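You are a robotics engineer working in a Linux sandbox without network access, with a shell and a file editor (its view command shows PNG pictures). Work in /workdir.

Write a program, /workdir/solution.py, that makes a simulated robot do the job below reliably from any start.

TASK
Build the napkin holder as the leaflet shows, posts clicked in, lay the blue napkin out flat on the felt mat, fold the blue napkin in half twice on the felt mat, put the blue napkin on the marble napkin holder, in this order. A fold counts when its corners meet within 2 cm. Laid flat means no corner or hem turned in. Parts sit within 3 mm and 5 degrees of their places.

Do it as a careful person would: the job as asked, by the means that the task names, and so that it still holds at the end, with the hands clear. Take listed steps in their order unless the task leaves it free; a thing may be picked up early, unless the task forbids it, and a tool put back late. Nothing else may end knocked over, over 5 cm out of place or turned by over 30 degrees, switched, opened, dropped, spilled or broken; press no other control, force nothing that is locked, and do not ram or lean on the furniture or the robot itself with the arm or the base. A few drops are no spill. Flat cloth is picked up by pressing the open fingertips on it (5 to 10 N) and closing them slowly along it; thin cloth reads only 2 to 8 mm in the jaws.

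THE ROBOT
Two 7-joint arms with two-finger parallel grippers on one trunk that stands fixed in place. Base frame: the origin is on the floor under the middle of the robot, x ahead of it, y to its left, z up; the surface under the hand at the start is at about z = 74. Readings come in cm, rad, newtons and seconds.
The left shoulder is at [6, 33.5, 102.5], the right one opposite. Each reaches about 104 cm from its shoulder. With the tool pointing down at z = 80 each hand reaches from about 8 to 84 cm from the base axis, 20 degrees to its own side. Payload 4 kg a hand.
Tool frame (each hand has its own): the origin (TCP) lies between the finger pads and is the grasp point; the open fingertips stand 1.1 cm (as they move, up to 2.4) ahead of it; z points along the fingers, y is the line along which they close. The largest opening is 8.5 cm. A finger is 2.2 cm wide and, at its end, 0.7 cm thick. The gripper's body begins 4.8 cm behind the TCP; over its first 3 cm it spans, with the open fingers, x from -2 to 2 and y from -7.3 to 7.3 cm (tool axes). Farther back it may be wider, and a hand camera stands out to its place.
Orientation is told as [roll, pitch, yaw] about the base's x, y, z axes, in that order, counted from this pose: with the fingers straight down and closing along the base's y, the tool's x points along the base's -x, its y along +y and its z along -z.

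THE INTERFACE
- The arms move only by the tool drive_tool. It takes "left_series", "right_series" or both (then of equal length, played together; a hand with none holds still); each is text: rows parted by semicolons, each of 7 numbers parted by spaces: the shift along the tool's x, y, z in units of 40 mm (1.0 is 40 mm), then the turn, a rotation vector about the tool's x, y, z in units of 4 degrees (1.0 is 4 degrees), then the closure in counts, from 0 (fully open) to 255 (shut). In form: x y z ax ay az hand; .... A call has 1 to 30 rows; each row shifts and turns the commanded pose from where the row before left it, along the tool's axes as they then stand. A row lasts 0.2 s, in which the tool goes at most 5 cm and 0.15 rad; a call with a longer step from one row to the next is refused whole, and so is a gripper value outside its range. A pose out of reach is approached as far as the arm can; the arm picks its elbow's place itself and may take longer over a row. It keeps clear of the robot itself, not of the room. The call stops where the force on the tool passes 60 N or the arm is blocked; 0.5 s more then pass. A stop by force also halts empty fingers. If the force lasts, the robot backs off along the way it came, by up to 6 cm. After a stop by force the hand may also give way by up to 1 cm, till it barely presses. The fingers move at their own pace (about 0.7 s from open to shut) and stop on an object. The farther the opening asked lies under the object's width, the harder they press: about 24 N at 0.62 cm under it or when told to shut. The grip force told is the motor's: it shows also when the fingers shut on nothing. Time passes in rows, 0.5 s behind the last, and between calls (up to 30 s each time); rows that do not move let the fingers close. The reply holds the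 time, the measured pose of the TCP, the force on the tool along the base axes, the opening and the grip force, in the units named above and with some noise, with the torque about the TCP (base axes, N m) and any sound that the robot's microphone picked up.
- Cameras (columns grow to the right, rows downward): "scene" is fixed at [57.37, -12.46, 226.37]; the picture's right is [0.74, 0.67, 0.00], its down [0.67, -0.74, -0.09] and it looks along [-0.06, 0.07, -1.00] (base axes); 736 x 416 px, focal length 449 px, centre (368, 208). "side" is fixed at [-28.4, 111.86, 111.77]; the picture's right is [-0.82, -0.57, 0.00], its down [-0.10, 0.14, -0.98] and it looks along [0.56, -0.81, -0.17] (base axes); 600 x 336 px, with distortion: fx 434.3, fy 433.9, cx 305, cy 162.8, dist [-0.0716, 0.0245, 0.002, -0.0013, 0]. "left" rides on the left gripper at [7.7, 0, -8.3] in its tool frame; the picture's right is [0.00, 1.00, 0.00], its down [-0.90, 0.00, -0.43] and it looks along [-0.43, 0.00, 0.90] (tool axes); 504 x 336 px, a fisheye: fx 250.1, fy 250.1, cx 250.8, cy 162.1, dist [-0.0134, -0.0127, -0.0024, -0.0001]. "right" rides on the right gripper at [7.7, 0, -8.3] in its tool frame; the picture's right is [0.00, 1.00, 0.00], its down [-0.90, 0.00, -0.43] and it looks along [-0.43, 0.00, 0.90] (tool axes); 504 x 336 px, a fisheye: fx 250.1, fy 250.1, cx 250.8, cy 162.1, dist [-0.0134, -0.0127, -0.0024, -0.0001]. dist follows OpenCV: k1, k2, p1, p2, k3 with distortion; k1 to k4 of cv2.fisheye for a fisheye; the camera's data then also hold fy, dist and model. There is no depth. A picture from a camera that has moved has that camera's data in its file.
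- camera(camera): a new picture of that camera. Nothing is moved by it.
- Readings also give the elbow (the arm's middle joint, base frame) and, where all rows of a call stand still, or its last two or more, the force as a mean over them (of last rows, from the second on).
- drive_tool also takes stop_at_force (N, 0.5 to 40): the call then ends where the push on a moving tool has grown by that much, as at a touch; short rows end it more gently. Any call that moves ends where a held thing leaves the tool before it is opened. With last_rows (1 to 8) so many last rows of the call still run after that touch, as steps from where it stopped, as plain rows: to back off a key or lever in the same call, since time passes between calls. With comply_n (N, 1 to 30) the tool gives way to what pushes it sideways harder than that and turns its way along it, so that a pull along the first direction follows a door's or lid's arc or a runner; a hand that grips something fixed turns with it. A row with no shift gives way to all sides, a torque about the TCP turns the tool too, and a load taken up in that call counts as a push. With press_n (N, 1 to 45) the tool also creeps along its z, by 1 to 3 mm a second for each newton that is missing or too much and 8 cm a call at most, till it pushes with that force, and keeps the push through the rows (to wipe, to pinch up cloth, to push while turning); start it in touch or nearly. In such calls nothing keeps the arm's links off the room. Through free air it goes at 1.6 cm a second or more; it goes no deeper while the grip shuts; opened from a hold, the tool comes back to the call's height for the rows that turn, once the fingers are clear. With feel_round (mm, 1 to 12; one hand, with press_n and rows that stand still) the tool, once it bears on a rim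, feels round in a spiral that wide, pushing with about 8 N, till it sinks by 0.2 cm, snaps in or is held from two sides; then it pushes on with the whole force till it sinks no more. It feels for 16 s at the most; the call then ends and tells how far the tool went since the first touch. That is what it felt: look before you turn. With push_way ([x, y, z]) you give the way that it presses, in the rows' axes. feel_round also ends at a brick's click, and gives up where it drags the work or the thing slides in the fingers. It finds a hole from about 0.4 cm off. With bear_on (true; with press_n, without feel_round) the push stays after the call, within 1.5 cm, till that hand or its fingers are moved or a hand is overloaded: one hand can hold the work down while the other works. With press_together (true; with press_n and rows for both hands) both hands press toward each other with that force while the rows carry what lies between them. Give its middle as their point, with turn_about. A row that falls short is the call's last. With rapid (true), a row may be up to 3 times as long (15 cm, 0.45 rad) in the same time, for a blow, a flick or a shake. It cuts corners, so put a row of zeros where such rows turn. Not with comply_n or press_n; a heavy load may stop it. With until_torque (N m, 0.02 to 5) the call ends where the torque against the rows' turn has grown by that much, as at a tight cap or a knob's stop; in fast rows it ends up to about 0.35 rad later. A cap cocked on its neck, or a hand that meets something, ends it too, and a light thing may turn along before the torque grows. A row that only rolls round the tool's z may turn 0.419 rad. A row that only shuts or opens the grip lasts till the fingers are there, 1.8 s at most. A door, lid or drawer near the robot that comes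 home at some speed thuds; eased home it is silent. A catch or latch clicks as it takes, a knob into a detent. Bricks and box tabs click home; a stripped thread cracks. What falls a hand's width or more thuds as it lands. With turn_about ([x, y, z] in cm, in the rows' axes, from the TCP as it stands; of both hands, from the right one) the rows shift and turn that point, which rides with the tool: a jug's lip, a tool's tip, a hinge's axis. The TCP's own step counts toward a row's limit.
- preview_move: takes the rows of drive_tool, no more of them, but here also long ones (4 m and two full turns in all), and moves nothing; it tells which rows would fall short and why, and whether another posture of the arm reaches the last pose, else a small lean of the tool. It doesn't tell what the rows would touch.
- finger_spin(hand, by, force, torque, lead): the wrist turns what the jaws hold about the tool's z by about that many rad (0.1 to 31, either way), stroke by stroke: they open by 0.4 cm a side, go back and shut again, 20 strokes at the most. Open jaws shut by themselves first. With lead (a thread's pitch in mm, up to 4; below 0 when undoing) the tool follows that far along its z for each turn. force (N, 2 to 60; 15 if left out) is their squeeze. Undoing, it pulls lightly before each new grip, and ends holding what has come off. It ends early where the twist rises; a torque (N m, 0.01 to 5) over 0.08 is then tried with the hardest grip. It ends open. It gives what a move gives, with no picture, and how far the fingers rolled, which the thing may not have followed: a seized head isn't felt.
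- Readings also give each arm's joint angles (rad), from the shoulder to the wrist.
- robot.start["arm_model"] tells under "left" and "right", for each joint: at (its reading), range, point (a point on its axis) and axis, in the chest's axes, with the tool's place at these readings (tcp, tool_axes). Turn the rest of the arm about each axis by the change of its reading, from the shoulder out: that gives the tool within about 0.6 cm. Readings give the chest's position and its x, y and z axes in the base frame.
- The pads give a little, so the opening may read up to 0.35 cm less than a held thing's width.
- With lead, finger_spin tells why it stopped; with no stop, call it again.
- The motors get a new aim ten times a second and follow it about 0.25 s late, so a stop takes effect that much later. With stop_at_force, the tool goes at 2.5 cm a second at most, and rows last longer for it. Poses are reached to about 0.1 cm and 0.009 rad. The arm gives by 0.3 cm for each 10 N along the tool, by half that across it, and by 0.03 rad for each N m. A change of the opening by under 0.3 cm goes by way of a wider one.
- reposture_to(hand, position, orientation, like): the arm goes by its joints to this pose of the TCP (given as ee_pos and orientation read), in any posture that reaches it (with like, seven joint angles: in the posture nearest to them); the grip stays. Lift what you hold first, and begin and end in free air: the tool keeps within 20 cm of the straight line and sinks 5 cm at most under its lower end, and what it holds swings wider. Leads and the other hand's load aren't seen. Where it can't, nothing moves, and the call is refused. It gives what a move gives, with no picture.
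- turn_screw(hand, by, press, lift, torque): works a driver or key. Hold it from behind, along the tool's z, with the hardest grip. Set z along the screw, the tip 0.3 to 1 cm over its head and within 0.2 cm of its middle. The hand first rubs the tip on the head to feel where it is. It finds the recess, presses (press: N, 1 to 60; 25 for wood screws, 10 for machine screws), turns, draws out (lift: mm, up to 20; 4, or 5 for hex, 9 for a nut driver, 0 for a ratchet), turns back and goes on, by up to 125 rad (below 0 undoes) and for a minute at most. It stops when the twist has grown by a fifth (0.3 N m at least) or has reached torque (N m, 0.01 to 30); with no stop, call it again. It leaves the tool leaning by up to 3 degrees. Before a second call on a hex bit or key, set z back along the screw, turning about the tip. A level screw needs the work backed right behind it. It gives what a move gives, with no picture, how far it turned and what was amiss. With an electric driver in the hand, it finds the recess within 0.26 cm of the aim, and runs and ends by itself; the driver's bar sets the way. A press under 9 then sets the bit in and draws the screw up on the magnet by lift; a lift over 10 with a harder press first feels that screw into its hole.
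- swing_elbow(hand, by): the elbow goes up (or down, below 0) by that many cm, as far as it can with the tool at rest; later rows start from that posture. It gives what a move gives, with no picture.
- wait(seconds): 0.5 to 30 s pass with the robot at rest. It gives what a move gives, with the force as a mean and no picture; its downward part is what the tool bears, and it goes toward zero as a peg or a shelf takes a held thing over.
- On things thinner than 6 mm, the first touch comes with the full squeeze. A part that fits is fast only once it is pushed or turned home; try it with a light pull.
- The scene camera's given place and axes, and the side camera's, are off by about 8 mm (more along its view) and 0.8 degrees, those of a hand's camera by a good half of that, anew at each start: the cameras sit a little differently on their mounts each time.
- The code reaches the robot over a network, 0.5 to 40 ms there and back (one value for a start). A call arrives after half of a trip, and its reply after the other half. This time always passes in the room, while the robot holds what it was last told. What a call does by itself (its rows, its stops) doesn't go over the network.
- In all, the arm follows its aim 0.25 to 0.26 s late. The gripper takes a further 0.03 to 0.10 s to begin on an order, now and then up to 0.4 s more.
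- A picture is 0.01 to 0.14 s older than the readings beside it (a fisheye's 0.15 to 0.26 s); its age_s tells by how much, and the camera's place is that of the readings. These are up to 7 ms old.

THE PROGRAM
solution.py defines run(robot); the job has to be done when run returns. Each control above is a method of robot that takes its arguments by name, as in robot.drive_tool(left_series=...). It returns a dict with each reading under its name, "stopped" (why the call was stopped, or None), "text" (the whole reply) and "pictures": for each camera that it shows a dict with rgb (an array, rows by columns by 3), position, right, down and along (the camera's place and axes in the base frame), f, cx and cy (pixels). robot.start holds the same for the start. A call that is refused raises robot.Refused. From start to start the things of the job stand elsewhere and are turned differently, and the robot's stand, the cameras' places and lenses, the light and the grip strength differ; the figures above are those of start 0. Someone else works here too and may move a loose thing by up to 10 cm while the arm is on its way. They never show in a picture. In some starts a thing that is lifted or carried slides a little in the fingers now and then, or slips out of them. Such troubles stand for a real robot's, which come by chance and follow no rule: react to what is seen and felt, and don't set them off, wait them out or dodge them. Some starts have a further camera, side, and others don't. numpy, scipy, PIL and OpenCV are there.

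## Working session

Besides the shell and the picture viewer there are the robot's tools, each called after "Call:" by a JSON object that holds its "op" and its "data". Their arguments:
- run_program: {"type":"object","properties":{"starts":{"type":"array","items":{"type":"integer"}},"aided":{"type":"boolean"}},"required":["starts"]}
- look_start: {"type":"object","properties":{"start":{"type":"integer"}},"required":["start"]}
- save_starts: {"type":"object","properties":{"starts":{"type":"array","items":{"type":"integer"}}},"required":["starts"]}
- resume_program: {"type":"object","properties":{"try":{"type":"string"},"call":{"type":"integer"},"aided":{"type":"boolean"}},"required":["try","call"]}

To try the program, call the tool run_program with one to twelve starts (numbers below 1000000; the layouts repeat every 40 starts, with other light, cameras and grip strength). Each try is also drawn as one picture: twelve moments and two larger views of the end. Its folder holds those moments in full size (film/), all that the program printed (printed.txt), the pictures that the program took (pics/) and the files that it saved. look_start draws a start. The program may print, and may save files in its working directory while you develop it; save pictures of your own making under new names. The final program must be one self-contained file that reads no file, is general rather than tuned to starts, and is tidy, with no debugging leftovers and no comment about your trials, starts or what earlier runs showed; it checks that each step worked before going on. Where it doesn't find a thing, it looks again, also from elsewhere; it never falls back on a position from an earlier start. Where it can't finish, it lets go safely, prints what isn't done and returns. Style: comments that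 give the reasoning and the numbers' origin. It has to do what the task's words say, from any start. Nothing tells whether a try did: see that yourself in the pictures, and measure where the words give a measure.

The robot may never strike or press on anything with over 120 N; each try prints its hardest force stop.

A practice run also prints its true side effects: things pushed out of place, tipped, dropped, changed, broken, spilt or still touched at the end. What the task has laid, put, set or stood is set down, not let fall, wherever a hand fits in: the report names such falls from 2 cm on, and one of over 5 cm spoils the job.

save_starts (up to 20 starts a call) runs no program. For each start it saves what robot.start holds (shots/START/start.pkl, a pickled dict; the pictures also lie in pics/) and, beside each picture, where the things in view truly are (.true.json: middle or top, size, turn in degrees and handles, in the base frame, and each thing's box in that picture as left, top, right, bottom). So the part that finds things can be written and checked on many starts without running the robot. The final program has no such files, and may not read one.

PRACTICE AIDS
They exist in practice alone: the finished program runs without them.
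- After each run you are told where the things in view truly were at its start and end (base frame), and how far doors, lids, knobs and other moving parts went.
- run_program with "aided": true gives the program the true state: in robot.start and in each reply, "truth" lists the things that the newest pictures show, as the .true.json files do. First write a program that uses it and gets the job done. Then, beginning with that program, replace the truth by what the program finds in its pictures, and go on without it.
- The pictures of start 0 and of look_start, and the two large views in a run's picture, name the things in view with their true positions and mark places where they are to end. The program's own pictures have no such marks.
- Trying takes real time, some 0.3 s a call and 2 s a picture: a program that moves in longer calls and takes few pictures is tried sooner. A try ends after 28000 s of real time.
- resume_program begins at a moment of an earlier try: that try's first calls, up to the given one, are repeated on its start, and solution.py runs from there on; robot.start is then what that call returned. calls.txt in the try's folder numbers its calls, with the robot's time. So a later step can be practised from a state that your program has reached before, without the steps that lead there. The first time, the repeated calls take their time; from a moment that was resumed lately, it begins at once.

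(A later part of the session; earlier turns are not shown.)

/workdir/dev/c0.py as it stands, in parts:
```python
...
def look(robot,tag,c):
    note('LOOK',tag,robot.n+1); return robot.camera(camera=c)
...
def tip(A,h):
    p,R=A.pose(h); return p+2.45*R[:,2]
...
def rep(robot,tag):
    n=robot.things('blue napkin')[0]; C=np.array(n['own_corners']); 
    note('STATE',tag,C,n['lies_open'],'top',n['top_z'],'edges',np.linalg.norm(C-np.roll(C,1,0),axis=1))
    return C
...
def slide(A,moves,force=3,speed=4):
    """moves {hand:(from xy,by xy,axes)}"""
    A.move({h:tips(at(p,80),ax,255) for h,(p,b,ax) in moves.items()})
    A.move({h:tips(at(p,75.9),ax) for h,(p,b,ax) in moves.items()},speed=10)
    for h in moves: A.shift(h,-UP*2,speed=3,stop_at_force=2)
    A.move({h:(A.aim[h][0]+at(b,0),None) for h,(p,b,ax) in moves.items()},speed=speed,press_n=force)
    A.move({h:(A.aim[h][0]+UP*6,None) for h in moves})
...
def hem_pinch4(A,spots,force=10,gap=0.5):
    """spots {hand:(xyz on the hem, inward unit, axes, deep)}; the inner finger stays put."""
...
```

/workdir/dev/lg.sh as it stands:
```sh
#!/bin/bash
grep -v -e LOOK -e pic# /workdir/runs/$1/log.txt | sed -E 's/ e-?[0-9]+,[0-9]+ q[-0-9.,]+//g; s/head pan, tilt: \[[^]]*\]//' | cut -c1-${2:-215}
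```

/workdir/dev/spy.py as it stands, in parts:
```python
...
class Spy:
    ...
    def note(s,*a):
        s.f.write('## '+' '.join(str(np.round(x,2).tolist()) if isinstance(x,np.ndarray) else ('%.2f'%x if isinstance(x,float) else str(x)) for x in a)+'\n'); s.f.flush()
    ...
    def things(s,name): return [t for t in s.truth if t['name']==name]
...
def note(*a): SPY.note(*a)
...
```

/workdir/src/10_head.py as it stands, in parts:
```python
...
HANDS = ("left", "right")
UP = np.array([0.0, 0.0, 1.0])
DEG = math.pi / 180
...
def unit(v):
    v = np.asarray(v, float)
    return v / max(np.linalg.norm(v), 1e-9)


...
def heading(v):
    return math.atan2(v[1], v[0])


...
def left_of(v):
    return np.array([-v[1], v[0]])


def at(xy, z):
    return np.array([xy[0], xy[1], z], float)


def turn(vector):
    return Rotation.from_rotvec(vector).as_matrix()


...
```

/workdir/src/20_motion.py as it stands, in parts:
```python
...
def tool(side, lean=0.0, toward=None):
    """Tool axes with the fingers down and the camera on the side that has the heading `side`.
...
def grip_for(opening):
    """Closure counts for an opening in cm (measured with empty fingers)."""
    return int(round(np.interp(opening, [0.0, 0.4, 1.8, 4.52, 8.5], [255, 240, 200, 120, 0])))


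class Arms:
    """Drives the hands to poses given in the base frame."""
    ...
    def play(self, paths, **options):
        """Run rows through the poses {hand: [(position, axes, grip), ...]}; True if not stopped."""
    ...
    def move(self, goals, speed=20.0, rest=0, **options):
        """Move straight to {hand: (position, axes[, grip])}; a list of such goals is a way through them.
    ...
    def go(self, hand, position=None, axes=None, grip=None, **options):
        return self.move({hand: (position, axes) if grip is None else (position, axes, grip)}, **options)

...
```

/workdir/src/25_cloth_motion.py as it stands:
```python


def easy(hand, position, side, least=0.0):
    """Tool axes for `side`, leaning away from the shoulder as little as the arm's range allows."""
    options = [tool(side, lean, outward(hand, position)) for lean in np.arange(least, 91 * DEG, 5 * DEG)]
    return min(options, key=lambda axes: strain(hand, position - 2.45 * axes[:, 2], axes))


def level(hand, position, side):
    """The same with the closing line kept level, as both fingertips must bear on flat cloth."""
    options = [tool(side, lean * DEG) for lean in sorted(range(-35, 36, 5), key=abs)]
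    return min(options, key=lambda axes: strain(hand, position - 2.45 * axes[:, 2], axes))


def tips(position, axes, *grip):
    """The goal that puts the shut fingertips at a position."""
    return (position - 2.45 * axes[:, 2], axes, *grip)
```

```bash
cd /workdir; cat dev/spy.py dev/c0.py dev/b.sh dev/v.sh dev/vz.sh
```

```text
# ---- development only ----
import time, pickle, json
class Spy:
    def __init__(s, robot):
        s.r=robot; s.start=robot.start; s.Refused=robot.Refused; s.f=open('log.txt','w'); s.n=0; s.pics=[]; s.truth=robot.start.get('truth'); s.t0=time.time(); s.state=robot.start
        global SPY; SPY=s
    def note(s,*a):
        s.f.write('## '+' '.join(str(np.round(x,2).tolist()) if isinstance(x,np.ndarray) else ('%.2f'%x if isinstance(x,float) else str(x)) for x in a)+'\n'); s.f.flush()
    def __getattr__(s, name):
        fn=getattr(s.r,name)
        def call(**kw):
            t=time.time(); s.n+=1
            try: r=fn(**kw)
            except s.Refused as e:
                s.note('REFUSED',name,e); raise
            if 'truth' in r: s.truth=r['truth']
            if name=='camera':
                p=dict(r['pictures'][kw['camera']]); p.pop('rgb')
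                s.pics.append(dict(n=s.n,cam=kw['camera'],pic=p,state={k:v for k,v in s.state.items() if k not in('pictures','text','truth','arm_model')},truth=r.get('truth'),rgb=cv2.imencode('.png',r['pictures'][kw['camera']]['rgb'])[1]))
                nap=[t for t in r.get('truth',[]) if t['name']=='blue napkin']
                s.f.write('%d pic#%d %s %s\n'%(s.n,len(s.pics)-1,kw['camera'],(nap[0]['own_corners'],nap[0]['lies_open']) if nap else ''))
            elif 'clock' in r:
                s.state=r
                hs=[h for h in HANDS if h+'_series' in kw or kw.get('hand')==h] or HANDS
                o={k:v for k,v in kw.items() if 'series' not in k and k not in('hand','position','orientation','like')}
                extra=[l for l in r['text'].split('\n') if not l.startswith(('clock','left_','right_','chest','left joints','right joints'))]
                s.f.write('%d %.1f (%.0f) %s %s'%(s.n,r['clock'],time.time()-s.t0,name[:5],o or ''))
                for h in hs:
                    q=r[h+'_joint angles']
                    s.f.write(' | %s %s %s F%s o%.2f/%.0f e%.0f,%.0f q%.1f,%.1f,%.1f,%.1f'%(h[0].upper(),r[h+'_ee_pos'],np.round(np.degrees(r[h+'_orientation']),1).tolist(),r[h+'_ft_force'],r[h+'_opening'],r[h+'_grasp_force'],r[h+'_elbow'][1],r[h+'_elbow'][2],q[2],q[4],q[5],q[6]))
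                s.f.write(' '+' / '.join(extra).replace('the force on the tool changed by as much as was asked','FORCE').split('; the commanded')[0][:170]+'\n')
            s.f.flush()
            return r
        return call
    def things(s,name): return [t for t in s.truth if t['name']==name]
    def done(s):
        pickle.dump(s.pics,open('pics.pkl','wb'))
def note(*a): SPY.note(*a)
def run(robot):
    s=Spy(robot)
    try: main(s)
    except Exception:
        import traceback; s.note(traceback.format_exc()); print(traceback.format_exc()[-600:])
    finally: s.done()
def setup(robot,A,cal=True):
    H='right'
    homes={'right':np.array([45,-14,106.]),'left':np.array([45,24,106.])}
    A.move({h:(homes[h],turn(UP*(outward(h,homes[h])-outward(h,A.position(h))))@A.pose(h)[1]) for h in HANDS})
    A.move({h:(homes[h],tool(0,20*DEG)) for h in HANDS})
    A.straighten('right',0.25); A.straighten('left',0.0)
    look(robot,'over','right');look(robot,'over','left');look(robot,'over','scene')
    hx,hy,_=robot.things('marble napkin holder')[0]['top']; mx,my,_=robot.things('felt mat')[0]['top']
    if cal:
        A.go('left',[40,45,106])
        for side,z,lean in ((-60,96,0),(0,86,20),(70,86,0),(140,92,10)):
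            S=tool(side*DEG,lean*DEG); cam=S@[7.7,0,-8.3]; al=S@[-.27,0,.96]
            hit=cam+al*((z+cam[2]-74.5)/-al[2])
            A.go(H,at(np.array([mx,my])-hit[:2],z),S); look(robot,'cal',H); A.wait(0.5); look(robot,'cal2',H)
    for side in (-1,1):
        look(robot,'x','scene')
        for _ in range(2):
            r=sorted([t for t in robot.things('brass rail') if t['centre'][2]<75.5],key=lambda t:t['centre'][1])[0]
            a=wrap(r['yaw']*DEG,math.pi); c=np.array(r['centre'][:2])
            A.go(H,at(c,86),tool(a),grip_for(4.0)); look(robot,'x',H)
        A.go(H,at(c,77.15),speed=12); A.go(H,grip=255)
        A.shift(H,UP*10)
        g=np.array([hx,hy+side*4])
        A.go(H,at(g,87),tool(0)); A.go(H,at(g,78.4),speed=12); A.go(H,grip=grip_for(3.0)); A.shift(H,UP*15)
    A.move({h:(homes[h],tool(0,20*DEG),0) for h in HANDS})
    note('SETUP DONE',robot.n)
def look(robot,tag,c):
    note('LOOK',tag,robot.n+1); return robot.camera(camera=c)
def nap(robot):
    return np.array(robot.things('blue napkin')[0]['own_corners'])
def tip(A,h):
    p,R=A.pose(h); return p+2.45*R[:,2]
def pinch(A,spots,opening=4.0,force=7,above=6):
    """spots {hand:(xyz,side)}"""
    ax={h:level(h,p,s) for h,(p,s) in spots.items()}
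    A.move({h:tips(p+UP*above,ax[h],grip_for(opening)) for h,(p,s) in spots.items()})
    for h,(p,s) in spots.items():
        A.go(h,*tips(p+UP*1.2,ax[h]),speed=10,stop_at_force=None) if False else A.go(h,*tips(p+UP*min(above,1.5),ax[h]),speed=10)
        A.go(h,*tips(p-UP*1.0,ax[h]),speed=3,stop_at_force=4)
        pos,axes=A.aim[h]
        A.play({h:[(pos,axes,int(g)) for g in np.r_[grip_for(opening),grip_for(opening),np.linspace(grip_for(opening),255,8)]]},press_n=force)
def carry(A,ways,speed=15,**o):
    """ways: list of {hand:(tip position,side)}"""
    return A.move([{h:tips(np.array(p,float),easy(h,np.array(p,float),s)) for h,(p,s) in w.items()} for w in ways],speed=speed,**o)
def overview(robot,A,h,xy,tag,z=108):
    p=at(xy,z); A.go(h,p,tool(0,20*DEG),0,rest=1); look(robot,tag,h)
def rep(robot,tag):
    n=robot.things('blue napkin')[0]; C=np.array(n['own_corners']); 
    note('STATE',tag,C,n['lies_open'],'top',n['top_z'],'edges',np.linalg.norm(C-np.roll(C,1,0),axis=1))
    return C
def pinch2(A,spots,force=6):
    """spots {hand:(xyz of the middle,axes,opening,drift)}"""
    A.move({h:tips(p+UP*5,ax,grip_for(o)) for h,(p,ax,o,d) in spots.items()})
    A.move({h:tips(p+UP*1.2,ax) for h,(p,ax,o,d) in spots.items()},speed=10)
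    for h,(p,ax,o,d) in spots.items(): A.go(h,*tips(p-UP*0.8,ax),speed=3,stop_at_force=3)
    ks=np.r_[0,0,np.linspace(0,1,6)]
    A.play({h:[(A.aim[h][0]+at(d,0)*k,A.aim[h][1],grip_for(o*(1-k))) for k in ks] for h,(p,ax,o,d) in spots.items()},press_n=force)
def hem_pinch(A,spots,force=6,op=3.0,deep=2.3):
    """spots {hand:(xyz on the hem, inward unit, axes)}; the inner finger stays put."""
    P={h:p+at(u,0)*(deep-op/2) for h,(p,u,ax) in spots.items()}
    A.move({h:tips(P[h]+UP*5,ax,grip_for(op)) for h,(p,u,ax) in spots.items()})
    A.move({h:tips(P[h]+UP*1.3,ax) for h,(p,u,ax) in spots.items()},speed=10)
    for h,(p,u,ax) in spots.items(): A.go(h,*tips(P[h]-UP*0.8,ax),speed=3,stop_at_force=3)
    ks=np.r_[0,0,np.linspace(0,1,9)[1:]]
    A.play({h:[(A.aim[h][0]+at(u,0)*k*op/2*0.9,A.aim[h][1],grip_for(op*(1-k))) for k in ks] for h,(p,u,ax) in spots.items()},press_n=force)
    A.move({h:(A.aim[h][0]+UP*0.35,None) for h in spots},rest=2)
def let_go(A,hands,u):
    A.play({h:[(A.aim[h][0]+at(u,0)*k*1.5,A.aim[h][1],grip_for(3*min(k,1))) for k in (.33,.66,1,1.33,1.66,2)] for h in hands})
def sides(C):
    o=np.argsort(C[:,0]); near=sorted(C[o[:2]].tolist(),key=lambda c:c[1]); far=sorted(C[o[2:]].tolist(),key=lambda c:c[1])
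    return {'right':np.array(near[0][:2]),'left':np.array(near[1][:2])},{'right':np.array(far[0][:2]),'left':np.array(far[1][:2])}
def slide(A,moves,force=3,speed=4):
    """moves {hand:(from xy,by xy,axes)}"""
    A.move({h:tips(at(p,80),ax,255) for h,(p,b,ax) in moves.items()})
    A.move({h:tips(at(p,75.9),ax) for h,(p,b,ax) in moves.items()},speed=10)
    for h in moves: A.shift(h,-UP*2,speed=3,stop_at_force=2)
    A.move({h:(A.aim[h][0]+at(b,0),None) for h,(p,b,ax) in moves.items()},speed=speed,press_n=force)
    A.move({h:(A.aim[h][0]+UP*6,None) for h in moves})
def set_corners(robot,A,mx,my,which,E=36.7):
    sg={'left':1,'right':-1}; k=1 if which=='far' else -1
    C=nap(robot); near,far=sides(C); P=far if k>0 else near
    moves={}
    for h in HANDS:
        out=np.array([k,sg[h]]); p=P[h]-out*2.0
        moves[h]=(p,np.array([mx,my])+out*E/2-P[h],easy(h,at(p+(3,0),78),sg[h]*60*DEG))
    slide(A,moves)
    for h in HANDS: look(robot,'set_'+which,h)
    rep(robot,'set '+which)
def hem_pinch3(A,spots,force=10):
    """spots {hand:(xyz on the hem, inward unit, axes, opening)}; the inner finger stays put."""
    P={h:p+at(u,0)*(op/2-0.7) for h,(p,u,ax,op) in spots.items()}
    A.move({h:tips(P[h]+UP*5,ax,grip_for(op)) for h,(p,u,ax,op) in spots.items()})
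    A.move({h:tips(P[h]+UP*1.1,ax) for h,(p,u,ax,op) in spots.items()},speed=10)
    for h,(p,u,ax,op) in spots.items(): A.go(h,*tips(P[h]-UP*1.0,ax),speed=3,stop_at_force=3)
    ks=np.r_[0,0,np.linspace(0,1,11)[1:]]
    A.play({h:[(A.aim[h][0]+at(u,0)*k*op/2*0.9,A.aim[h][1],grip_for(op*(1-k))) for k in ks] for h,(p,u,ax,op) in spots.items()},press_n=force)
    A.move({h:(A.aim[h][0]+UP*0.45,None) for h in spots},rest=2)
def hem_pinch4(A,spots,force=10,gap=0.5):
    """spots {hand:(xyz on the hem, inward unit, axes, deep)}; the inner finger stays put."""
    P={h:p+at(u,0)*(d-gap)/2 for h,(p,u,ax,d) in spots.items()}
    A.move({h:tips(P[h]+UP*5,ax,grip_for(d+gap)) for h,(p,u,ax,d) in spots.items()})
    A.move({h:tips(P[h]+UP*0.9,ax) for h,(p,u,ax,d) in spots.items()},speed=10)
    for h,(p,u,ax,d) in spots.items(): A.go(h,*tips(P[h]-UP*1.0,ax),speed=3,stop_at_force=3)
    ks=np.r_[0,0,0,np.linspace(0,1,8)[1:]]
    A.play({h:[(A.aim[h][0]+at(u,0)*k*(d+gap)/2*0.85,A.aim[h][1],grip_for((d+gap)*(1-k))) for k in ks] for h,(p,u,ax,d) in spots.items()},press_n=force)
    A.move({h:(A.position(h)+UP*0.15,None) for h in spots},rest=2)
def sweep_go(A,hands,u,z,far=5.0):
    """open with the trailing finger still, sink to z, sweep on."""
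    rows=[(.5,1,0),(1,2,0.5),(1.5,3,1)]+[(1.5+s,3,1) for s in np.arange(0.8,far,0.8)]
    A.play({h:[(A.aim[h][0]+at(u,0)*s+UP*k*(z-tip(A,h)[2]),A.aim[h][1],grip_for(o)) for s,o,k in rows] for h in hands})
#!/bin/bash
cd /workdir; cat src/10_head.py src/20_motion.py src/25_cloth_motion.py dev/spy.py dev/c0.py dev/$1.py > solution.py
#!/bin/bash
# v.sh [cols] [scale]: log + sheet of the newest run
cd /workdir; d=$(ls runs | tail -1); date +%T; dev/lg.sh $d 200 | grep -E "${3:-.}"
python -c "
import sys; sys.path.insert(0,'dev')
from ld import *
allpics('runs/$d',cols=${1:-4},scale=${2:-0.7})"
#!/bin/bash
cd /workdir; d=$(ls runs | tail -1); date +%T; dev/lg.sh $d 220 | grep -E "${3:-.}"
python -c "
import sys; sys.path.insert(0,'dev')
from ld import *
allpics('runs/$d',cols=${1:-4},scale=${2:-2},crop=(150,100,350,270))"
```

```bash
cd /workdir; cat dev/c10.py dev/c11.py dev/c13.py dev/c15.py dev/ld.py; cat src/30_vision.py
```

```text
def main(robot):
    A=Arms(robot); L,R='left','right'; D=DEG
    look(robot,'x','scene'); mx,my,_=robot.things('felt mat')[0]['top']
    sg={L:1,R:-1}; C=rep(robot,'begin')
    for w in ('far','near','far'): set_corners(robot,A,mx,my,w)
    A.move({R:([40,-30,100],tool(0)),L:([mx-18,my,102],tool(0,20*D),0)},rest=2); look(robot,'flat',L); note('FLAT AT',robot.n)
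    C=rep(robot,'flat'); near,far=sides(C)
    u=unit(far[L]+far[R]-near[L]-near[R]); v=left_of(u); sd={h:heading(v*sg[h]) for h in HANDS}
    P={h:near[h]-v*sg[h]*1.3 for h in HANDS}
    A.move({h:(at(P[h],95),tool(sd[h])) for h in HANDS})
    hem_pinch(A,{h:(at(P[h],74.5),u,tool(sd[h])) for h in HANDS})
    for h in HANDS: look(robot,'pinched',h)
    rep(robot,'pinched')
    d=norm(tip(A,L)-tip(A,R)); sd={h:90*D*sg[h] for h in HANDS}
    def two(x,z): return {h:(at((x,my+sg[h]*d/2),74.5+z),sd[h]) for h in HANDS}
    xo=mx-1
    carry(A,[two(mx-19,4),two(xo-26,17)],speed=10,rest=2)
    for h in HANDS: look(robot,'high',h)
    C=rep(robot,'high'); near,far=sides(C)
    u=left_of(unit(far[R]-far[L])); v=left_of(u)
    Q={h:far[h]-u*2.0-v*sg[h]*1.3 for h in HANDS}
    carry(A,[{h:(at(Q[h]-u*b,74.5+z),sd[h]) for h in HANDS} for b,z in ((22,12),(16,10),(8,5),(2.7,1.5),(0,.55))],speed=10)
    rep(robot,'down')
    let_go(A,HANDS,u)
    A.move({h:(A.aim[h][0]+UP*6-at(u,0)*2,None) for h in HANDS},rest=2)
    for h in HANDS: look(robot,'up',h)
    A.move({R:([40,-30,100],tool(0)),L:([mx-20,my,97],tool(0,20*D),0)},rest=2); look(robot,'f1',L)
    C=rep(robot,'f1'); note('F1 AT',robot.n)
def main(robot):
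    A=Arms(robot); L,R='left','right'; D=DEG
    look(robot,'x','scene'); mx,my,_=robot.things('felt mat')[0]['top']
    C=rep(robot,'begin')
    o=np.argsort(C[:,1]); a=C[o[:2],:2].mean(0); b=C[o[2:],:2].mean(0)
    u=unit(b-a); w=-left_of(u); sd=heading(w)
    P={R:a-w*1.7,L:a-w*16.0}; Q={R:b-w*1.7-u*3.3,L:b-w*16.0-u*2.2}
    ax={R:tool(sd,0*D),L:tool(sd,28*D)}
    rl={R:turn(-at(left_of(u),0)*2*D)@ax[R],L:ax[L]}
    A.go(R,*tips(at(P[R]+(0,-10),95),rl[R]))
    A.go(L,*tips(at(P[L]+(0,10),90),rl[L]))
    A.move({h:tips(at(P[h],88),rl[h]) for h in HANDS})
    hem_pinch3(A,{h:(at(P[h],74.5 if h==R else 75.1),u,rl[h],4.7 if h==R else 3.4) for h in HANDS})
    for h in HANDS: look(robot,'pinched2',h)
    rep(robot,'pinched2')
    P={h:tip(A,h) for h in HANDS}
    W=[{h:tips(at(P[h][:2]+(Q[h]-P[h][:2])*k,P[h][2]-0.3+z),ax[h]) for h in HANDS} for k,z in ((.04,3),(.25,8),(.5,10),(.75,5),(.92,1.7),(1,.85))]
    A.move(W[:2],speed=10)
    for h in HANDS: look(robot,'mid2',h)
    rep(robot,'mid')
    A.move(W[2:],speed=10)
    for h in HANDS: look(robot,'down2',h)
    rep(robot,'down2'); note('DOWN AT',robot.n)
    A.play({h:[(A.aim[h][0]+at(u,0)*k*1.5,A.aim[h][1],grip_for(3*min(k,1))) for k in (.33,.66,1,1.33,1.66,2,2.4,2.8,3.2)] for h in HANDS})
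    A.move({h:(A.aim[h][0]+UP*6-at(u,0)*2,None) for h in HANDS},rest=2)
    for h in HANDS: look(robot,'up2',h)
    A.go(L,[35,40,100],tool(0))
    A.go(R,[mx-18,my+2,94],tool(0,20*D),0,rest=2); look(robot,'f2',R)
    C=rep(robot,'f2'); note('F2 AT',robot.n)
def main(robot):
    A=Arms(robot); L,R='left','right'; D=DEG
    look(robot,'x','scene'); mx,my,_=robot.things('felt mat')[0]['top']
    C=rep(robot,'begin')
    o=np.argsort(C[:,1]); a=C[o[:2],:2].mean(0); b=C[o[2:],:2].mean(0)
    u=unit(b-a); w=-left_of(u); sd=heading(w)
    P={R:a-w*1.5,L:a-w*16.3}; Q={R:b-w*1.5-u*1.6,L:b-w*16.3-u*2.0}
    ax={R:tool(sd,0*D),L:tool(sd,28*D)}
    rl={R:turn(-at(left_of(u),0)*-0.5*D)@ax[R],L:ax[L]}
    A.go(R,*tips(at(P[R]+(0,-10),95),rl[R]))
    A.go(L,*tips(at(P[L]+(0,10),90),rl[L]))
    A.move({h:tips(at(P[h],88),rl[h]) for h in HANDS})
    hem_pinch3(A,{h:(at(P[h],74.5 if h==R else 75.1),u,rl[h],3.0 if h==R else 3.4) for h in HANDS},force=7)
    for h in HANDS: look(robot,'pinched2',h)
    rep(robot,'pinched2')
    P={h:tip(A,h) for h in HANDS}
    W=[{h:tips(at(P[h][:2]+(Q[h]-P[h][:2])*k,P[h][2]-0.3+z),ax[h]) for h in HANDS} for k,z in ((.04,3),(.25,8),(.5,10),(.75,5),(.92,1.5),(1,.6))]
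    A.move(W,speed=10)
    rep(robot,'down2'); note('DOWN AT',robot.n)
    let_go(A,HANDS,u)
    A.move({h:(A.aim[h][0]+UP*6-at(u,0)*2,None) for h in HANDS},rest=2)
    for h in HANDS: look(robot,'up2',h)
    A.go(L,[35,40,100],tool(0))
    A.go(R,[mx-16,my+7,86],tool(0,20*D),0,rest=2); look(robot,'flap',R)
    C=rep(robot,'flap'); note('FLAP AT',robot.n)
    k=np.argmin(C[:,1]); c=C[k,:2]; goal=np.delete(C,k,0)[:,:2].mean(0); d=unit(goal-c)
    S=tool(heading(d)-90*D)
    A.go(R,*tips(at(c,84),S,0),rest=2); look(robot,'flap2',R)
    hem_pinch3(A,{R:(at(c,75.0),d,turn(-at(left_of(d),0)*-1*D)@S,3.6)},force=5); look(robot,'pinched3',R); rep(robot,'pinched3')
    P=tip(A,R); Q=goal-d*2.4
    A.move([{R:tips(at(P[:2]+(Q-P[:2])*k,P[2]-0.3+z),S)} for k,z in ((.04,2),(.25,5),(.5,6),(.75,4),(.92,1.5),(1,.6))],speed=8)
    look(robot,'down3',R); rep(robot,'down3')
    let_go(A,[R],d)
    A.shift(R,UP*6-at(d,0)*2,rest=2); look(robot,'up3',R)
    A.go(R,[mx-16,my+7,88],tool(0,20*D),0,rest=2); look(robot,'f2',R)
    C=rep(robot,'f2'); note('F2 AT',robot.n)
def main(robot):
    A=Arms(robot); L,R='left','right'; D=DEG
    look(robot,'x','scene'); mx,my,_=robot.things('felt mat')[0]['top']
    C=rep(robot,'begin')
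    o=np.argsort(C[:,1]); a=C[o[:2],:2].mean(0); b=C[o[2:],:2].mean(0)
    u=unit(b-a); w=-left_of(u); sd=heading(w)
    P={R:a-w*1.5,L:a-w*16.6}
    ax={R:tool(sd,0*D),L:tool(sd,28*D)}
    A.go(R,*tips(at(P[R]+(4,-4),95),ax[R]))
    V=tool(sd,10*D)
    A.go(L,*tips(at(P[L]+(0,10),90),V))
    hem_pinch4(A,{L:(at(P[L],74.7),u,turn(-at(left_of(u),0)*0.7*D)@V,3.2)})
    look(robot,'pinched',L); p=tip(A,L)
    A.go(L,*tips(p+at(u,0)*1.5+UP*3,ax[L]),speed=8)
    A.go(R,*tips(at(P[R]+u*2,80),ax[R],grip_for(6.5)))
    for s,z in ((4,5),(6,7),(8,9),(10,10)):
        A.go(L,*tips(p+at(u,0)*s+UP*z,ax[L]),speed=8,rest=2); look(robot,'s%d'%s,R); look(robot,'s%d'%s,L); rep(robot,'s%d'%s); note('AT',robot.n)
import pickle,cv2,glob,sys,numpy as np
sys.path.insert(0,'/workdir/dev')
from mont import mont
def load(d):
    P=pickle.load(open(d+'/pics.pkl','rb'))
    for p in P:
        p['rgb']=cv2.imdecode(p['rgb'],1); p['pic']['rgb']=p['rgb']
    return P
def show(d,ns,out='tmp/a.png',cols=3,scale=1,crop=None):
    P=load(d); ims=[]
    for p in P:
        if ns is None or p['n'] in ns:
            im=p['rgb'].copy()
            if crop: im=im[crop[1]:crop[3],crop[0]:crop[2]]
            if im.shape[1]>504: im=cv2.resize(im,(504,int(im.shape[0]*504/im.shape[1])),interpolation=cv2.INTER_AREA)
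            im=cv2.resize(im,None,fx=scale,fy=scale,interpolation=cv2.INTER_CUBIC if scale>=1 else cv2.INTER_AREA)
            cv2.putText(im,'%d %s'%(p['n'],p['cam']),(4,14),0,0.5,(255,255,0),1); ims.append(im)
    mont(ims,out,cols)
def tags(d):
    T={}
    for l in open(d+'/log.txt'):
        if l.startswith('## LOOK'):
            w=l.split(); T[int(w[-1])]='_'.join(w[2:-1])
    return T
def tagged(d):
    T=tags(d); P=load(d)
    for p in P: p['tag']=T.get(p['n'],'')
    return P
def sheet(dirs,want,out='tmp/a.png',scale=0.62,cols=None):
    ims=[]
    for d in dirs:
        P=tagged(d)
        for w in want:
            tag,cam,k=(w.split(':')+['',''])[:3]
            Q=[p for p in P if p['tag']==tag and (not cam or p['cam']==cam)]
            im=Q[int(k or 0)]['rgb'].copy() if len(Q)>int(k or 0) else np.zeros((336,504,3),np.uint8)
            if im.shape[1]>504: im=np.ascontiguousarray(im[40:376,116:620]) if im.shape[0]>400 else np.ascontiguousarray(im[:,48:552])
            im=cv2.resize(im,None,fx=scale,fy=scale,interpolation=cv2.INTER_AREA if scale<1 else cv2.INTER_CUBIC)
            cv2.putText(im,d.split('start')[-1]+' '+w,(4,14),0,0.45,(255,255,0),1); ims.append(im)
    mont(ims,out,cols or len(want))
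def allpics(d,out='tmp/a.png',cols=4,scale=0.85,skip=('x',),crop=None):
    ims=[]
    for p in tagged(d):
        if p['cam']=='scene' or p['tag'] in skip: continue
        im=p['rgb'] if crop is None else p['rgb'][crop[1]:crop[3],crop[0]:crop[2]]
        im=cv2.resize(im,None,fx=scale,fy=scale,interpolation=cv2.INTER_AREA if scale<1 else cv2.INTER_CUBIC); cv2.putText(im,'%d %s %s'%(p['n'],p['tag'],p['cam'][0]),(4,14),0,0.45,(255,255,0),1); ims.append(im)
    mont(ims,out,cols)

# ---------------------------------------------------------------------------------------------
# Cameras
# ---------------------------------------------------------------------------------------------

CAMERA_IN_TOOL = np.array([7.7, 0.0, -8.3])


def tip_ahead(opening):
    """How far the fingertips stand ahead of the TCP (felt by touching the table)."""
    return float(np.interp(opening, [0.0, 3.0, 4.5, 6.5, 8.5], [2.45, 2.45, 2.25, 1.8, 1.1]))


class Grid:
    """A level raster over the table: rows run along x, columns along y."""

    def __init__(self, middle, half, step):
        half = np.broadcast_to(half, 2)
        self.low, self.step = np.asarray(middle[:2], float) - half, step
        self.shape = tuple(int(2 * h / step) + 1 for h in half)

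    def points(self):
        return self.place(np.indices(self.shape).transpose(1, 2, 0))

    def place(self, cell):
        return self.low + np.asarray(cell) * self.step

    def cell(self, xy):
        return (np.asarray(xy)[..., :2] - self.low) / self.step

    def sample(self, image, xy):
        cell = self.cell(xy)
        return ndimage.map_coordinates(image.astype(np.float32), [cell[..., 0], cell[..., 1]], order=1)

    def blur(self, image, sigma):
        return cv2.GaussianBlur(image.astype(np.float32), (0, 0), sigma / self.step)


class View:
    """One picture of a hand camera, with the geometry that belongs to it."""

    def __init__(self, picture, pose, opening, mount=np.zeros(6), balance=np.ones(3)):
        self.picture, self.pose, self.opening = picture, pose, opening
        self.rgb = picture["rgb"].astype(np.float32) * np.float32(balance)
        self.focal = np.array([picture["f"], picture.get("fy", picture["f"])])
        self.centre = np.array([picture["cx"], picture["cy"]])
        self.dist = np.array(picture["dist"], float)
        self.remount(mount)
        self.clear = self._clear_pixels()

    def remount(self, mount):
        """Apply the camera's error on its mount: a shift and a turn in the camera's own axes."""
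        axes = np.array([self.picture[k] for k in ("right", "down", "along")], float).T
        self.origin = np.array(self.picture["position"], float) + axes @ mount[:3]
        self.axes = axes @ turn(mount[3:])

    def _spread(self, angle):
        k, square = self.dist, angle * angle
        return 1 + square * (k[0] + square * (k[1] + square * (k[2] + square * k[3])))

    def project(self, points):
        local = (np.asarray(points, float) - self.origin) @ self.axes
        side = np.maximum(np.hypot(local[..., 0], local[..., 1]), 1e-9)
        angle = np.minimum(np.arctan2(side, local[..., 2]), 1.5)
        return local[..., :2] * (angle * self._spread(angle) / side)[..., None] * self.focal + self.centre

    def ray(self, pixels):
        flat = (np.asarray(pixels, float) - self.centre) / self.focal
        radius = np.maximum(np.linalg.norm(flat, axis=-1), 1e-9)
        angle = radius
        for _ in range(6):
            angle = radius / self._spread(angle)
        return np.concatenate([flat * (np.sin(angle) / radius)[..., None], np.cos(angle)[..., None]], -1) @ self.axes.T

    def on_plane(self, pixels, z):
        ray = self.ray(pixels)
        return (self.origin + ray * ((z - self.origin[2]) / ray[..., 2])[..., None])[..., :2]

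    def _clear_pixels(self):
        """The pixels inside the lens's circle that the hand's own fingers leave free."""
        clear = np.zeros(self.rgb.shape[:2], np.uint8)
        cv2.circle(clear, tuple(int(c) for c in self.centre), int(0.99 * self.focal[0]), 1, -1)
        gap, tip = self.opening / 2, tip_ahead(self.opening)
        pad = [(1.3, gap - 0.15, tip + 0.2), (1.3, gap + 1.0, tip + 0.2), (1.3, gap + 1.9, tip - 1.8),
               (1.3, gap - 0.15, tip - 4.0), (1.3, gap + 2.1, tip - 4.0)]
        links = [(1.9, gap - 0.3, tip - 3.4), (1.9, gap + 3.0, tip - 3.2), (2.0, 7.4, tip - 5.0),
                 (2.0, 7.4, -8.5), (2.0, 0.6, -8.5)]
        for part in (pad, links):
            for side in (-1, 1):
                corners = np.array([(x * front, y * side, z) for x, y, z in part for front in (-1, 1)])
                pixels = self.project(self.pose[0] + corners @ self.pose[1].T)
                cv2.fillConvexPoly(clear, cv2.convexHull(np.round(pixels).astype(np.int32)), 0)
        clear[-16:] = 0  # the gripper's body
        return clear

    def flatten(self, image, grid, z):
        """An image of this view as seen from straight above on the level z, and where it is known."""
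        points = grid.points()
        pixels = self.project(np.dstack([points, np.full(grid.shape, z)])).astype(np.float32)
        flat = cv2.remap(image, pixels[..., 0], pixels[..., 1], cv2.INTER_LINEAR, borderMode=cv2.BORDER_REPLICATE)
        return flat, cv2.remap(self.clear, pixels[..., 0], pixels[..., 1], cv2.INTER_NEAREST) > 0

    def brass(self):
        """Yellowness: about 1 on lit brass, 0 on grey things and on the red-brown wood."""
        red, green, blue = self.rgb.transpose(2, 0, 1)
        return np.clip((1.5 * green - blue - 0.5 * red) / 45, -0.2, 1.3)

    def blue(self):
        """Blueness: over 0.5 on the napkin, in its shadows too."""
        red, green, blue = cv2.GaussianBlur(self.rgb, (0, 0), 0.5).transpose(2, 0, 1)
        return np.clip((blue - 0.7 * red - 0.3 * green - 2) / (0.16 * (red + green + blue) + 10), -1, 2)


def peak(score):
    """The highest place of a score map, between its cells, and its value."""
    cell = np.array(np.unravel_index(np.argmax(score), score.shape))
    place = cell.astype(float)
    for axis in (0, 1):
        if 0 < cell[axis] < score.shape[axis] - 1:
            step = np.eye(2, dtype=int)[axis]
            before, here, after = score[tuple(cell - step)], score[tuple(cell)], score[tuple(cell + step)]
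            place[axis] += 0.5 * (after - before) / max(2 * here - before - after, 1e-9)
    return place, float(score[tuple(cell)])


def calibrate(views, middle):
    """The camera's error on its mount, from views of the felt with the hand turned and raised.

    The felt's speckle lies on a known level, so a patch must land on the same spot in all views.
    Returns the mount error and the median misfit that is left.
    """
    grid, mount, patch = Grid(middle, 19.0, 0.1), np.zeros(6), 16
    misfit = math.inf
    for search in (18, 4):
        flats = []
        for view in views:
            view.remount(mount)
            grey, known = view.flatten(view.rgb.mean(2), grid, MAT_Z)
            other = view.flatten(np.maximum(view.brass(), view.blue()), grid, MAT_Z)[0] > 0.35
            speckle = grid.blur(grey, 0.08) - grid.blur(grey, 0.4)
            flats.append((speckle, ndimage.minimum_filter(known & ~other, 2 * patch + 9, mode="constant")))
        pairs, reach = [], patch + search
        for a in range(len(views)):
            for b in range(a):
                places = []
                for i in range(reach, grid.shape[0] - reach, 20):
                    for j in range(reach, grid.shape[1] - reach, 20):
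                        if flats[a][1][i, j] and flats[b][1][i, j]:
                            found, score = peak(cv2.matchTemplate(
                                flats[b][0][i - reach:i + reach + 1, j - reach:j + reach + 1],
                                flats[a][0][i - patch:i + patch + 1, j - patch:j + patch + 1], cv2.TM_CCOEFF_NORMED))
                            if score > 0.45:
                                places.append([at(grid.place(c), MAT_Z) for c in ((i, j), found + (i, j) - search)])
                if len(places) > 5:
                    places = np.array(places)
                    pairs.append((views[a], views[a].project(places[:, 0]), views[b], views[b].project(places[:, 1])))
        if len(pairs) < 3:
            return np.zeros(6), math.inf

        def gaps(trial):
            for view in views:
                view.remount(trial)
            apart = [one.on_plane(p, MAT_Z) - two.on_plane(q, MAT_Z) for one, p, two, q in pairs]
            return np.r_[np.concatenate(apart).ravel(), trial / np.repeat([0.5, 0.01], 3) * 0.03]

        fit = least_squares(gaps, mount, loss="soft_l1", f_scale=0.04, x_scale=np.repeat([1.0, 0.03], 3))
        mount, misfit = fit.x, float(np.median(np.abs(fit.fun)))
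    for view in views:
        view.remount(mount)
    return mount, misfit


def felt_balance(views, middle):
    """Gains that make the felt a neutral grey, so that colours mean the same in any light."""
    grid = Grid(middle, 17.0, 0.5)
    colours = []
    for view in views:
        flat, known = view.flatten(view.picture["rgb"], grid, MAT_Z)
        colours.append(flat[known])
    colour = np.median(np.concatenate(colours), axis=0)
    return colour.mean() / colour
```

```bash
cd /workdir; cat dev/c12.py; cat dev/lg.sh; ls runs | tail -12; cat runs/028_start1/log.txt | tail -30 | cut -c1-260
```

```text
def main(robot):
    A=Arms(robot); L,R='left','right'; D=DEG
    look(robot,'x','scene'); C=rep(robot,'begin')
    S={L:((59.7,15.6),(0,-1),TR[0]),R:((60.5,-20.85),(0,1),TR[1])}
    ax={};P={};U={}
    for h,(p,u,(al,op,deep,f)) in S.items():
        U[h]=at(u,0); ax[h]=turn(-at(left_of(u),0)*al*D)@tool(0); P[h]=at(p,74.5)+U[h]*(deep-op/2)
    A.move({h:tips(P[h]+UP*8,ax[h],grip_for(S[h][2][1])) for h in S})
    A.move({h:tips(P[h]+UP*0.8,ax[h]) for h in S},speed=10)
    for h in S: A.go(h,*tips(P[h]-UP*1.0,ax[h]),speed=3,stop_at_force=3)
    f=TR[0][3]
    A.move({h:(None,None) for h in S},rest=3,press_n=f); note('TQ',[robot.state[h+'_torque'] for h in S])
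    k0=0
    for ks,ff in (((.12,.25,.37,.5,.5),f),((.6,.7,.8,.9,1,1),6)):
        A.play({h:[(A.aim[h][0]+U[h]*(k-k0)*S[h][2][1]/2*0.95,A.aim[h][1],grip_for(S[h][2][1]*(1-k))) for k in ks] for h in S},press_n=ff); k0=ks[-1]
        note('TQ',[robot.state[h+'_torque'] for h in S])
        for h in S: look(robot,'k%g'%k0,h)
        rep(robot,'k')
    A.move({h:(A.aim[h][0]+UP*0.3,None) for h in S},rest=2)
    A.move({h:(A.aim[h][0]+UP*5+U[h]*3,None) for h in S},speed=8)
    for h in S: look(robot,'up',h)
    rep(robot,'up')
#!/bin/bash
grep -v -e LOOK -e pic# /workdir/runs/$1/log.txt | sed -E 's/ e-?[0-9]+,[0-9]+ q[-0-9.,]+//g; s/head pan, tilt: \[[^]]*\]//' | cut -c1-${2:-215}
017_start1
018_start1
019_start1
020_start1
021_start1
022_start1
023_start1
024_start1
025_start1
026_start1
027_start1
028_start1
10 310.8 (23) drive  | L [44.29, -16.63, 79.46] [-0.6, 27.6, -179.8] F[0.7, -0.1, -0.4] o0.13/24 e1,128 q0.3,0.3,0.6,-1.4 
11 312.4 (28) drive  | R [60.45, -18.59, 82.51] [-0.3, 0.1, -179.4] F[0.7, 0.2, 0.7] o6.47/0 e-30,131 q-0.2,0.2,1.0,-0.4 
12 313.9 (32) drive  | L [44.39, -14.32, 81.91] [-0.3, 28.3, -179.7] F[-0.6, 0.0, 0.5] o0.13/23 e2,131 q0.4,0.3,0.6,-1.4 
## LOOK s4 13
13 pic#2 right ([[61.5, 15.4, 74.7], [59.0, -21.0, 74.8], [61.3, -21.2, 74.9], [62.5, 15.5, 74.6]], 0.48)
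## LOOK s4 14
14 pic#3 left ([[61.5, 15.4, 74.7], [59.0, -21.0, 74.8], [61.3, -21.2, 74.9], [62.5, 15.5, 74.6]], 0.48)
## STATE s4 [[61.5, 15.4, 74.7], [59.0, -21.0, 74.8], [61.3, -21.2, 74.9], [62.5, 15.5, 74.6]] 0.48 top 80.10 edges [1.01, 36.49, 2.31, 36.72]
## AT 14
15 315.3 (36) drive  | L [44.34, -12.39, 83.96] [-0.3, 28.3, -179.7] F[-0.3, 0.3, 0.8] o0.13/24 e5,133 q0.4,0.3,0.6,-1.3 
## LOOK s6 16
16 pic#4 right ([[61.5, 15.4, 74.7], [58.5, -20.5, 75.9], [61.3, -20.9, 75.9], [62.5, 15.5, 74.6]], 0.47)
## LOOK s6 17
17 pic#5 left ([[61.5, 15.4, 74.7], [58.5, -20.5, 75.9], [61.3, -20.9, 75.9], [62.5, 15.5, 74.6]], 0.47)
## STATE s6 [[61.5, 15.4, 74.7], [58.5, -20.5, 75.9], [61.3, -20.9, 75.9], [62.5, 15.5, 74.6]] 0.47 top 82.20 edges [1.01, 36.05, 2.83, 36.44]
## AT 17
18 316.7 (42) drive  | L [44.18, -10.41, 85.91] [-0.3, 28.3, -179.7] F[-1.0, 0.1, -0.7] o0.13/24 e7,134 q0.4,0.3,0.6,-1.3 
## LOOK s8 19
19 pic#6 right ([[61.5, 15.4, 74.7], [57.1, -19.8, 77.5], [60.1, -20.1, 78.2], [62.5, 15.5, 74.6]], 0.44)
## LOOK s8 20
20 pic#7 left ([[61.5, 15.4, 74.7], [57.1, -19.8, 77.5], [60.2, -20.1, 78.2], [62.5, 15.5, 74.6]], 0.44)
## STATE s8 [[61.5, 15.4, 74.7], [57.1, -19.8, 77.5], [60.2, -20.1, 78.2], [62.5, 15.5, 74.6]] 0.44 top 84.10 edges [1.01, 35.58, 3.19, 35.86]
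## AT 20
21 318.0 (47) drive  | L [44.18, -8.54, 86.93] [-0.3, 28.3, -179.7] F[0.5, 0.4, -0.2] o0.13/24 e8,135 q0.4,0.4,0.6,-1.3 
## LOOK s10 22
22 pic#8 right ([[61.5, 15.4, 74.7], [54.0, -16.5, 74.6], [55.1, -18.2, 76.1], [62.5, 15.5, 74.6]], 0.41)
## LOOK s10 23
23 pic#9 left ([[61.5, 15.4, 74.7], [54.0, -16.5, 74.6], [55.1, -18.2, 76.1], [62.5, 15.5, 74.6]], 0.41)
## STATE s10 [[61.5, 15.4, 74.7], [54.0, -16.5, 74.6], [55.1, -18.2, 76.1], [62.5, 15.5, 74.6]] 0.41 top 85.10 edges [1.01, 32.77, 2.52, 34.54]
## AT 23
```

```bash
cd /workdir; cat > dev/c16.py <<'EOF'
def main(robot):
    A=Arms(robot); L,R='left','right'; D=DEG
    look(robot,'x','scene'); C=rep(robot,'begin')
    U={L:np.array([0,-1.]),R:np.array([0,1.])}
    idx={L:(0,3),R:(1,2)}
    slide(A,{h:(C[idx[h][0],:2]+U[h]*3.0+(-2,0),U[h]*1.3+(0.5,0),tool(0)) for h in HANDS},force=2)
    for h in HANDS: look(robot,'nudged',h)
    C=rep(robot,'nudged')
    spots={}
    for h,(outer,deep) in {L:(TR[0]),R:(TR[1])}.items():
        b=C[idx[h][1],:2]
        spots[h]=(at(b+(-1.8,0)+U[h]*(outer+0.5),74.5),U[h],turn(-at(left_of(U[h]),0)*0.5*D)@tool(0),deep)
    hem_pinch4(A,spots,force=8)
    for h in HANDS: look(robot,'pinched',h)
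    rep(robot,'pinched')
    A.move({h:(A.aim[h][0]+UP*5+at(U[h],0)*3,None) for h in HANDS},speed=8,rest=2)
    for h in HANDS: look(robot,'up',h)
    rep(robot,'up')
TR=((0.9,3.0),(-0.3,3.4))
EOF
dev/b.sh c16
```

```text
(no output)
```

Call:
{"op": "resume_program", "data": {"try": "020_start1", "call": 208, "aided": true}}

```text
start 1: the program ran to its end; ended at 318 s after 20 calls; force stops 0; side effects: nh napkin is still touched; picture: runs/029_start1/film.png
truly, at the start (base frame, cm): brass rail middle [63.0, -22.7, 75.0], turned -171.0 degrees; brass rail middle [56.7, -2.1, 75.0], turned -150.0 degrees; brass post middle [78.1, -34.2, 78.3], turned 89.0 degrees; brass post middle [78.0, -39.7, 78.3], turned 89.0 degrees; brass post middle [77.9, -45.2, 78.3], turned 89.0 degrees; brass post middle [77.9, -50.7, 78.3], turned 89.0 degrees; blue napkin middle [71.1, 32.0, 75.9], its own corners [[64.8, 30.7, 74.3], [72.5, 20.6, 74.2], [68.6, 38.1, 77.1], [67.8, 43.5, 74.1]], 19% lying open; felt mat top [62.8, -3.0, 74.5], turned -90.0 degrees; marble napkin holder top [58.5, -40.0, 75.5], turned -90.0 degrees; napkin holder middle [58.5, -40.0, 75.4], turned -90.0 degrees; post block middle [78.0, -42.4, 74.8], turned -1.0 degrees; napkin holder leaflet middle [92.9, -33.1, 87.3], turned -93.0 degrees
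truly, at the end (base frame, cm): brass rail middle [58.4, -44.1, 76.1], turned 180.0 degrees; brass rail middle [58.4, -35.9, 76.1], turned -180.0 degrees; brass post middle [78.1, -34.2, 78.3], turned 89.0 degrees; brass post middle [78.0, -39.7, 78.3], turned 89.0 degrees; brass post middle [77.9, -45.2, 78.3], turned 89.0 degrees; brass post middle [77.9, -50.7, 78.3], turned 89.0 degrees; blue napkin middle [54.0, -2.4, 75.1], its own corners [[62.1, 8.5, 78.4], [61.8, -14.7, 80.2], [62.1, -19.8, 75.3], [62.4, 15.6, 74.7]], 48% lying open; felt mat top [62.8, -3.0, 74.5], turned -90.0 degrees; marble napkin holder top [58.5, -40.0, 75.5], turned -90.0 degrees; napkin holder middle [58.5, -40.0, 75.4], turned -90.0 degrees; post block middle [78.0, -42.4, 74.8], turned -1.0 degrees; napkin holder leaflet middle [92.9, -33.1, 87.3], turned -93.0 degrees
```

```bash
cd /workdir; dev/vz.sh 3 2 'STATE|press|Trace|Error'
```

```text
23:57:49
## STATE begin [[61.1, 15.6, 74.7], [61.8, -20.8, 74.8], [62.4, -20.9, 74.7], [62.4, 15.6, 74.6]] 0.50 top 76.00 edges [1.3, 36.41, 0.62, 36.5]
6 306.8 (15) drive {'press_n': 2} | L [59.72, 11.4, 77.06] [-0.4, -0.1, 179.7] F[-0.5, 1.0, 2.0] o0.03/24 | R [60.37, -16.3, 77.06] [-0.1, 0.1, -179.8] F[0.9, -1.0, 1.6] o0.00/22 
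## STATE nudged [[62.2, 14.9, 74.7], [62.2, -19.9, 74.8], [62.4, -20.9, 74.7], [62.4, 15.6, 74.6]] 0.50 top 76.00 edges [0.73, 34.8, 1.02, 36.5]
14 315.2 (37) drive {'press_n': 8} | L [60.7, 11.65, 77.1] [0.7, 0.3, 179.8] F[-0.7, 4.0, 9.5] o0.57/4 | R [60.75, -17.83, 77.05] [-0.6, 0.2, 180.0] F[-0.2, -3.9, 7.1] o0.18/30 
## STATE pinched [[62.5, 11.5, 74.6], [61.9, -17.6, 75.3], [62.1, -19.0, 74.6], [62.4, 15.6, 74.7]] 0.48 top 76.10 edges [4.1, 29.11, 1.58, 34.6]
## STATE up [[62.1, 8.5, 78.4], [61.8, -14.7, 80.2], [62.1, -19.8, 75.3], [62.4, 15.6, 74.7]] 0.48 top 80.20 edges [8.01, 23.27, 7.08, 35.41]
```

View /workdir/tmp/a.png

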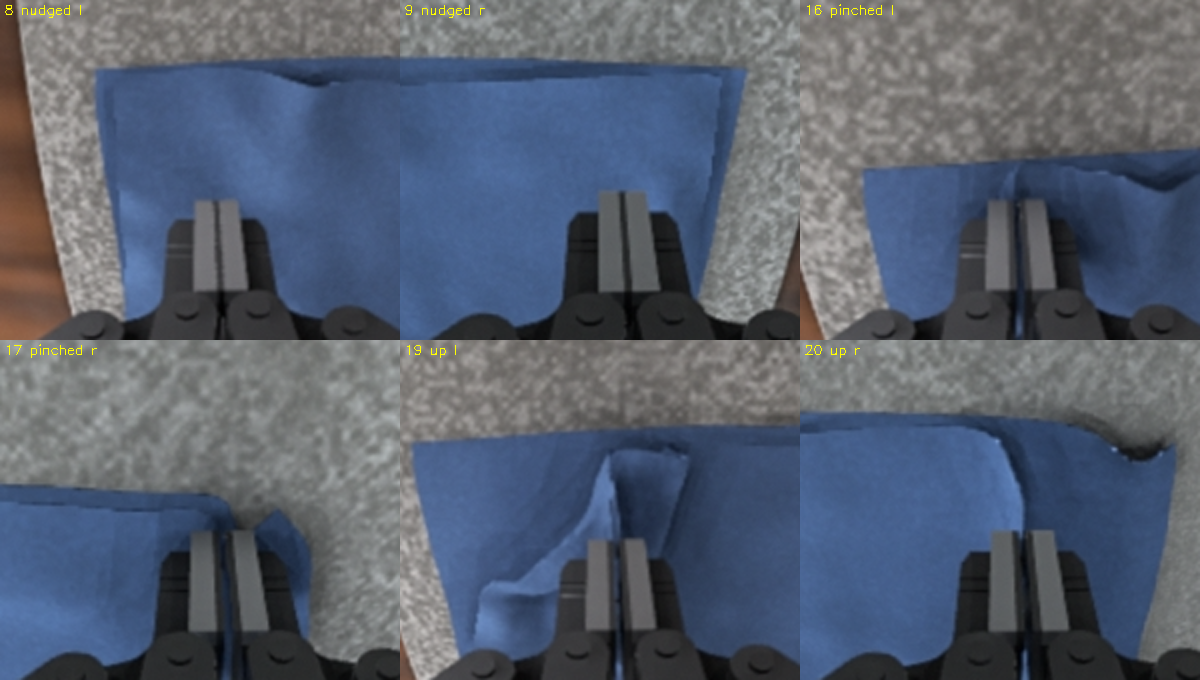

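```bash
cd /workdir; cat > dev/c17.py <<'EOF'
def main(robot):
    A=Arms(robot); L,R='left','right'; D=DEG
    look(robot,'x','scene'); mx,my,_=robot.things('felt mat')[0]['top']
    C=rep(robot,'begin')
    o=np.argsort(C[:,1]); a=C[o[:2],:2].mean(0); b=C[o[2:],:2].mean(0)
    u=unit(b-a); w=-left_of(u); sd=heading(w); u3=at(u,0)
    P={R:a-w*1.5,L:a-w*16.9}
    ax={R:tool(sd,0*D),L:tool(sd,28*D)}
    A.go(R,*tips(at(P[R]+(4,-4),95),ax[R]))
    A.go(L,*tips(at(P[L]+(0,10),90),ax[L]))
    hem_pinch4(A,{L:(at(P[L],75.1),u,turn(-at(left_of(u),0)*0.7*D)@ax[L],3.0)},force=8)
    look(robot,'pinched',L); p=tip(A,L)
    op=4.0; deep=2.8
    RL=turn(-at(left_of(u),0)*-3*D)@ax[R]
    c=P[R]+u*(deep-op/2)
    A.go(R,*tips(at(c,80),RL,grip_for(op))); A.go(R,*tips(at(c,75.5),RL),speed=10)
    A.go(R,*tips(at(c,73.8),RL),speed=3,stop_at_force=2); look(robot,'down',R); rep(robot,'down')
    for s,z in ((3,4.5),(5,6.5),(7,8),(9,9)):
        A.go(L,*tips(p+u3*s+UP*z+at(w,0)*s*0.1,ax[L]),speed=8,rest=2); look(robot,'s%d'%s,R); look(robot,'s%d'%s,L); rep(robot,'s%d'%s); note('AT',robot.n)
    q=A.aim[R][0]
    A.play({R:[(q+u3*k*op/2+UP*0.2*min(1,2*k),RL,grip_for(op*(1-k))) for k in np.r_[np.linspace(0,1,8)[1:],1,1]]})
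    look(robot,'shut',R); look(robot,'shut',L); rep(robot,'shut')
    A.go(R,*tips(at(P[R]+u*9,83.5),ax[R]),speed=8,rest=2)
    look(robot,'up',R); look(robot,'up',L); rep(robot,'up')
EOF
dev/b.sh c17
```

```text
(no output)
```

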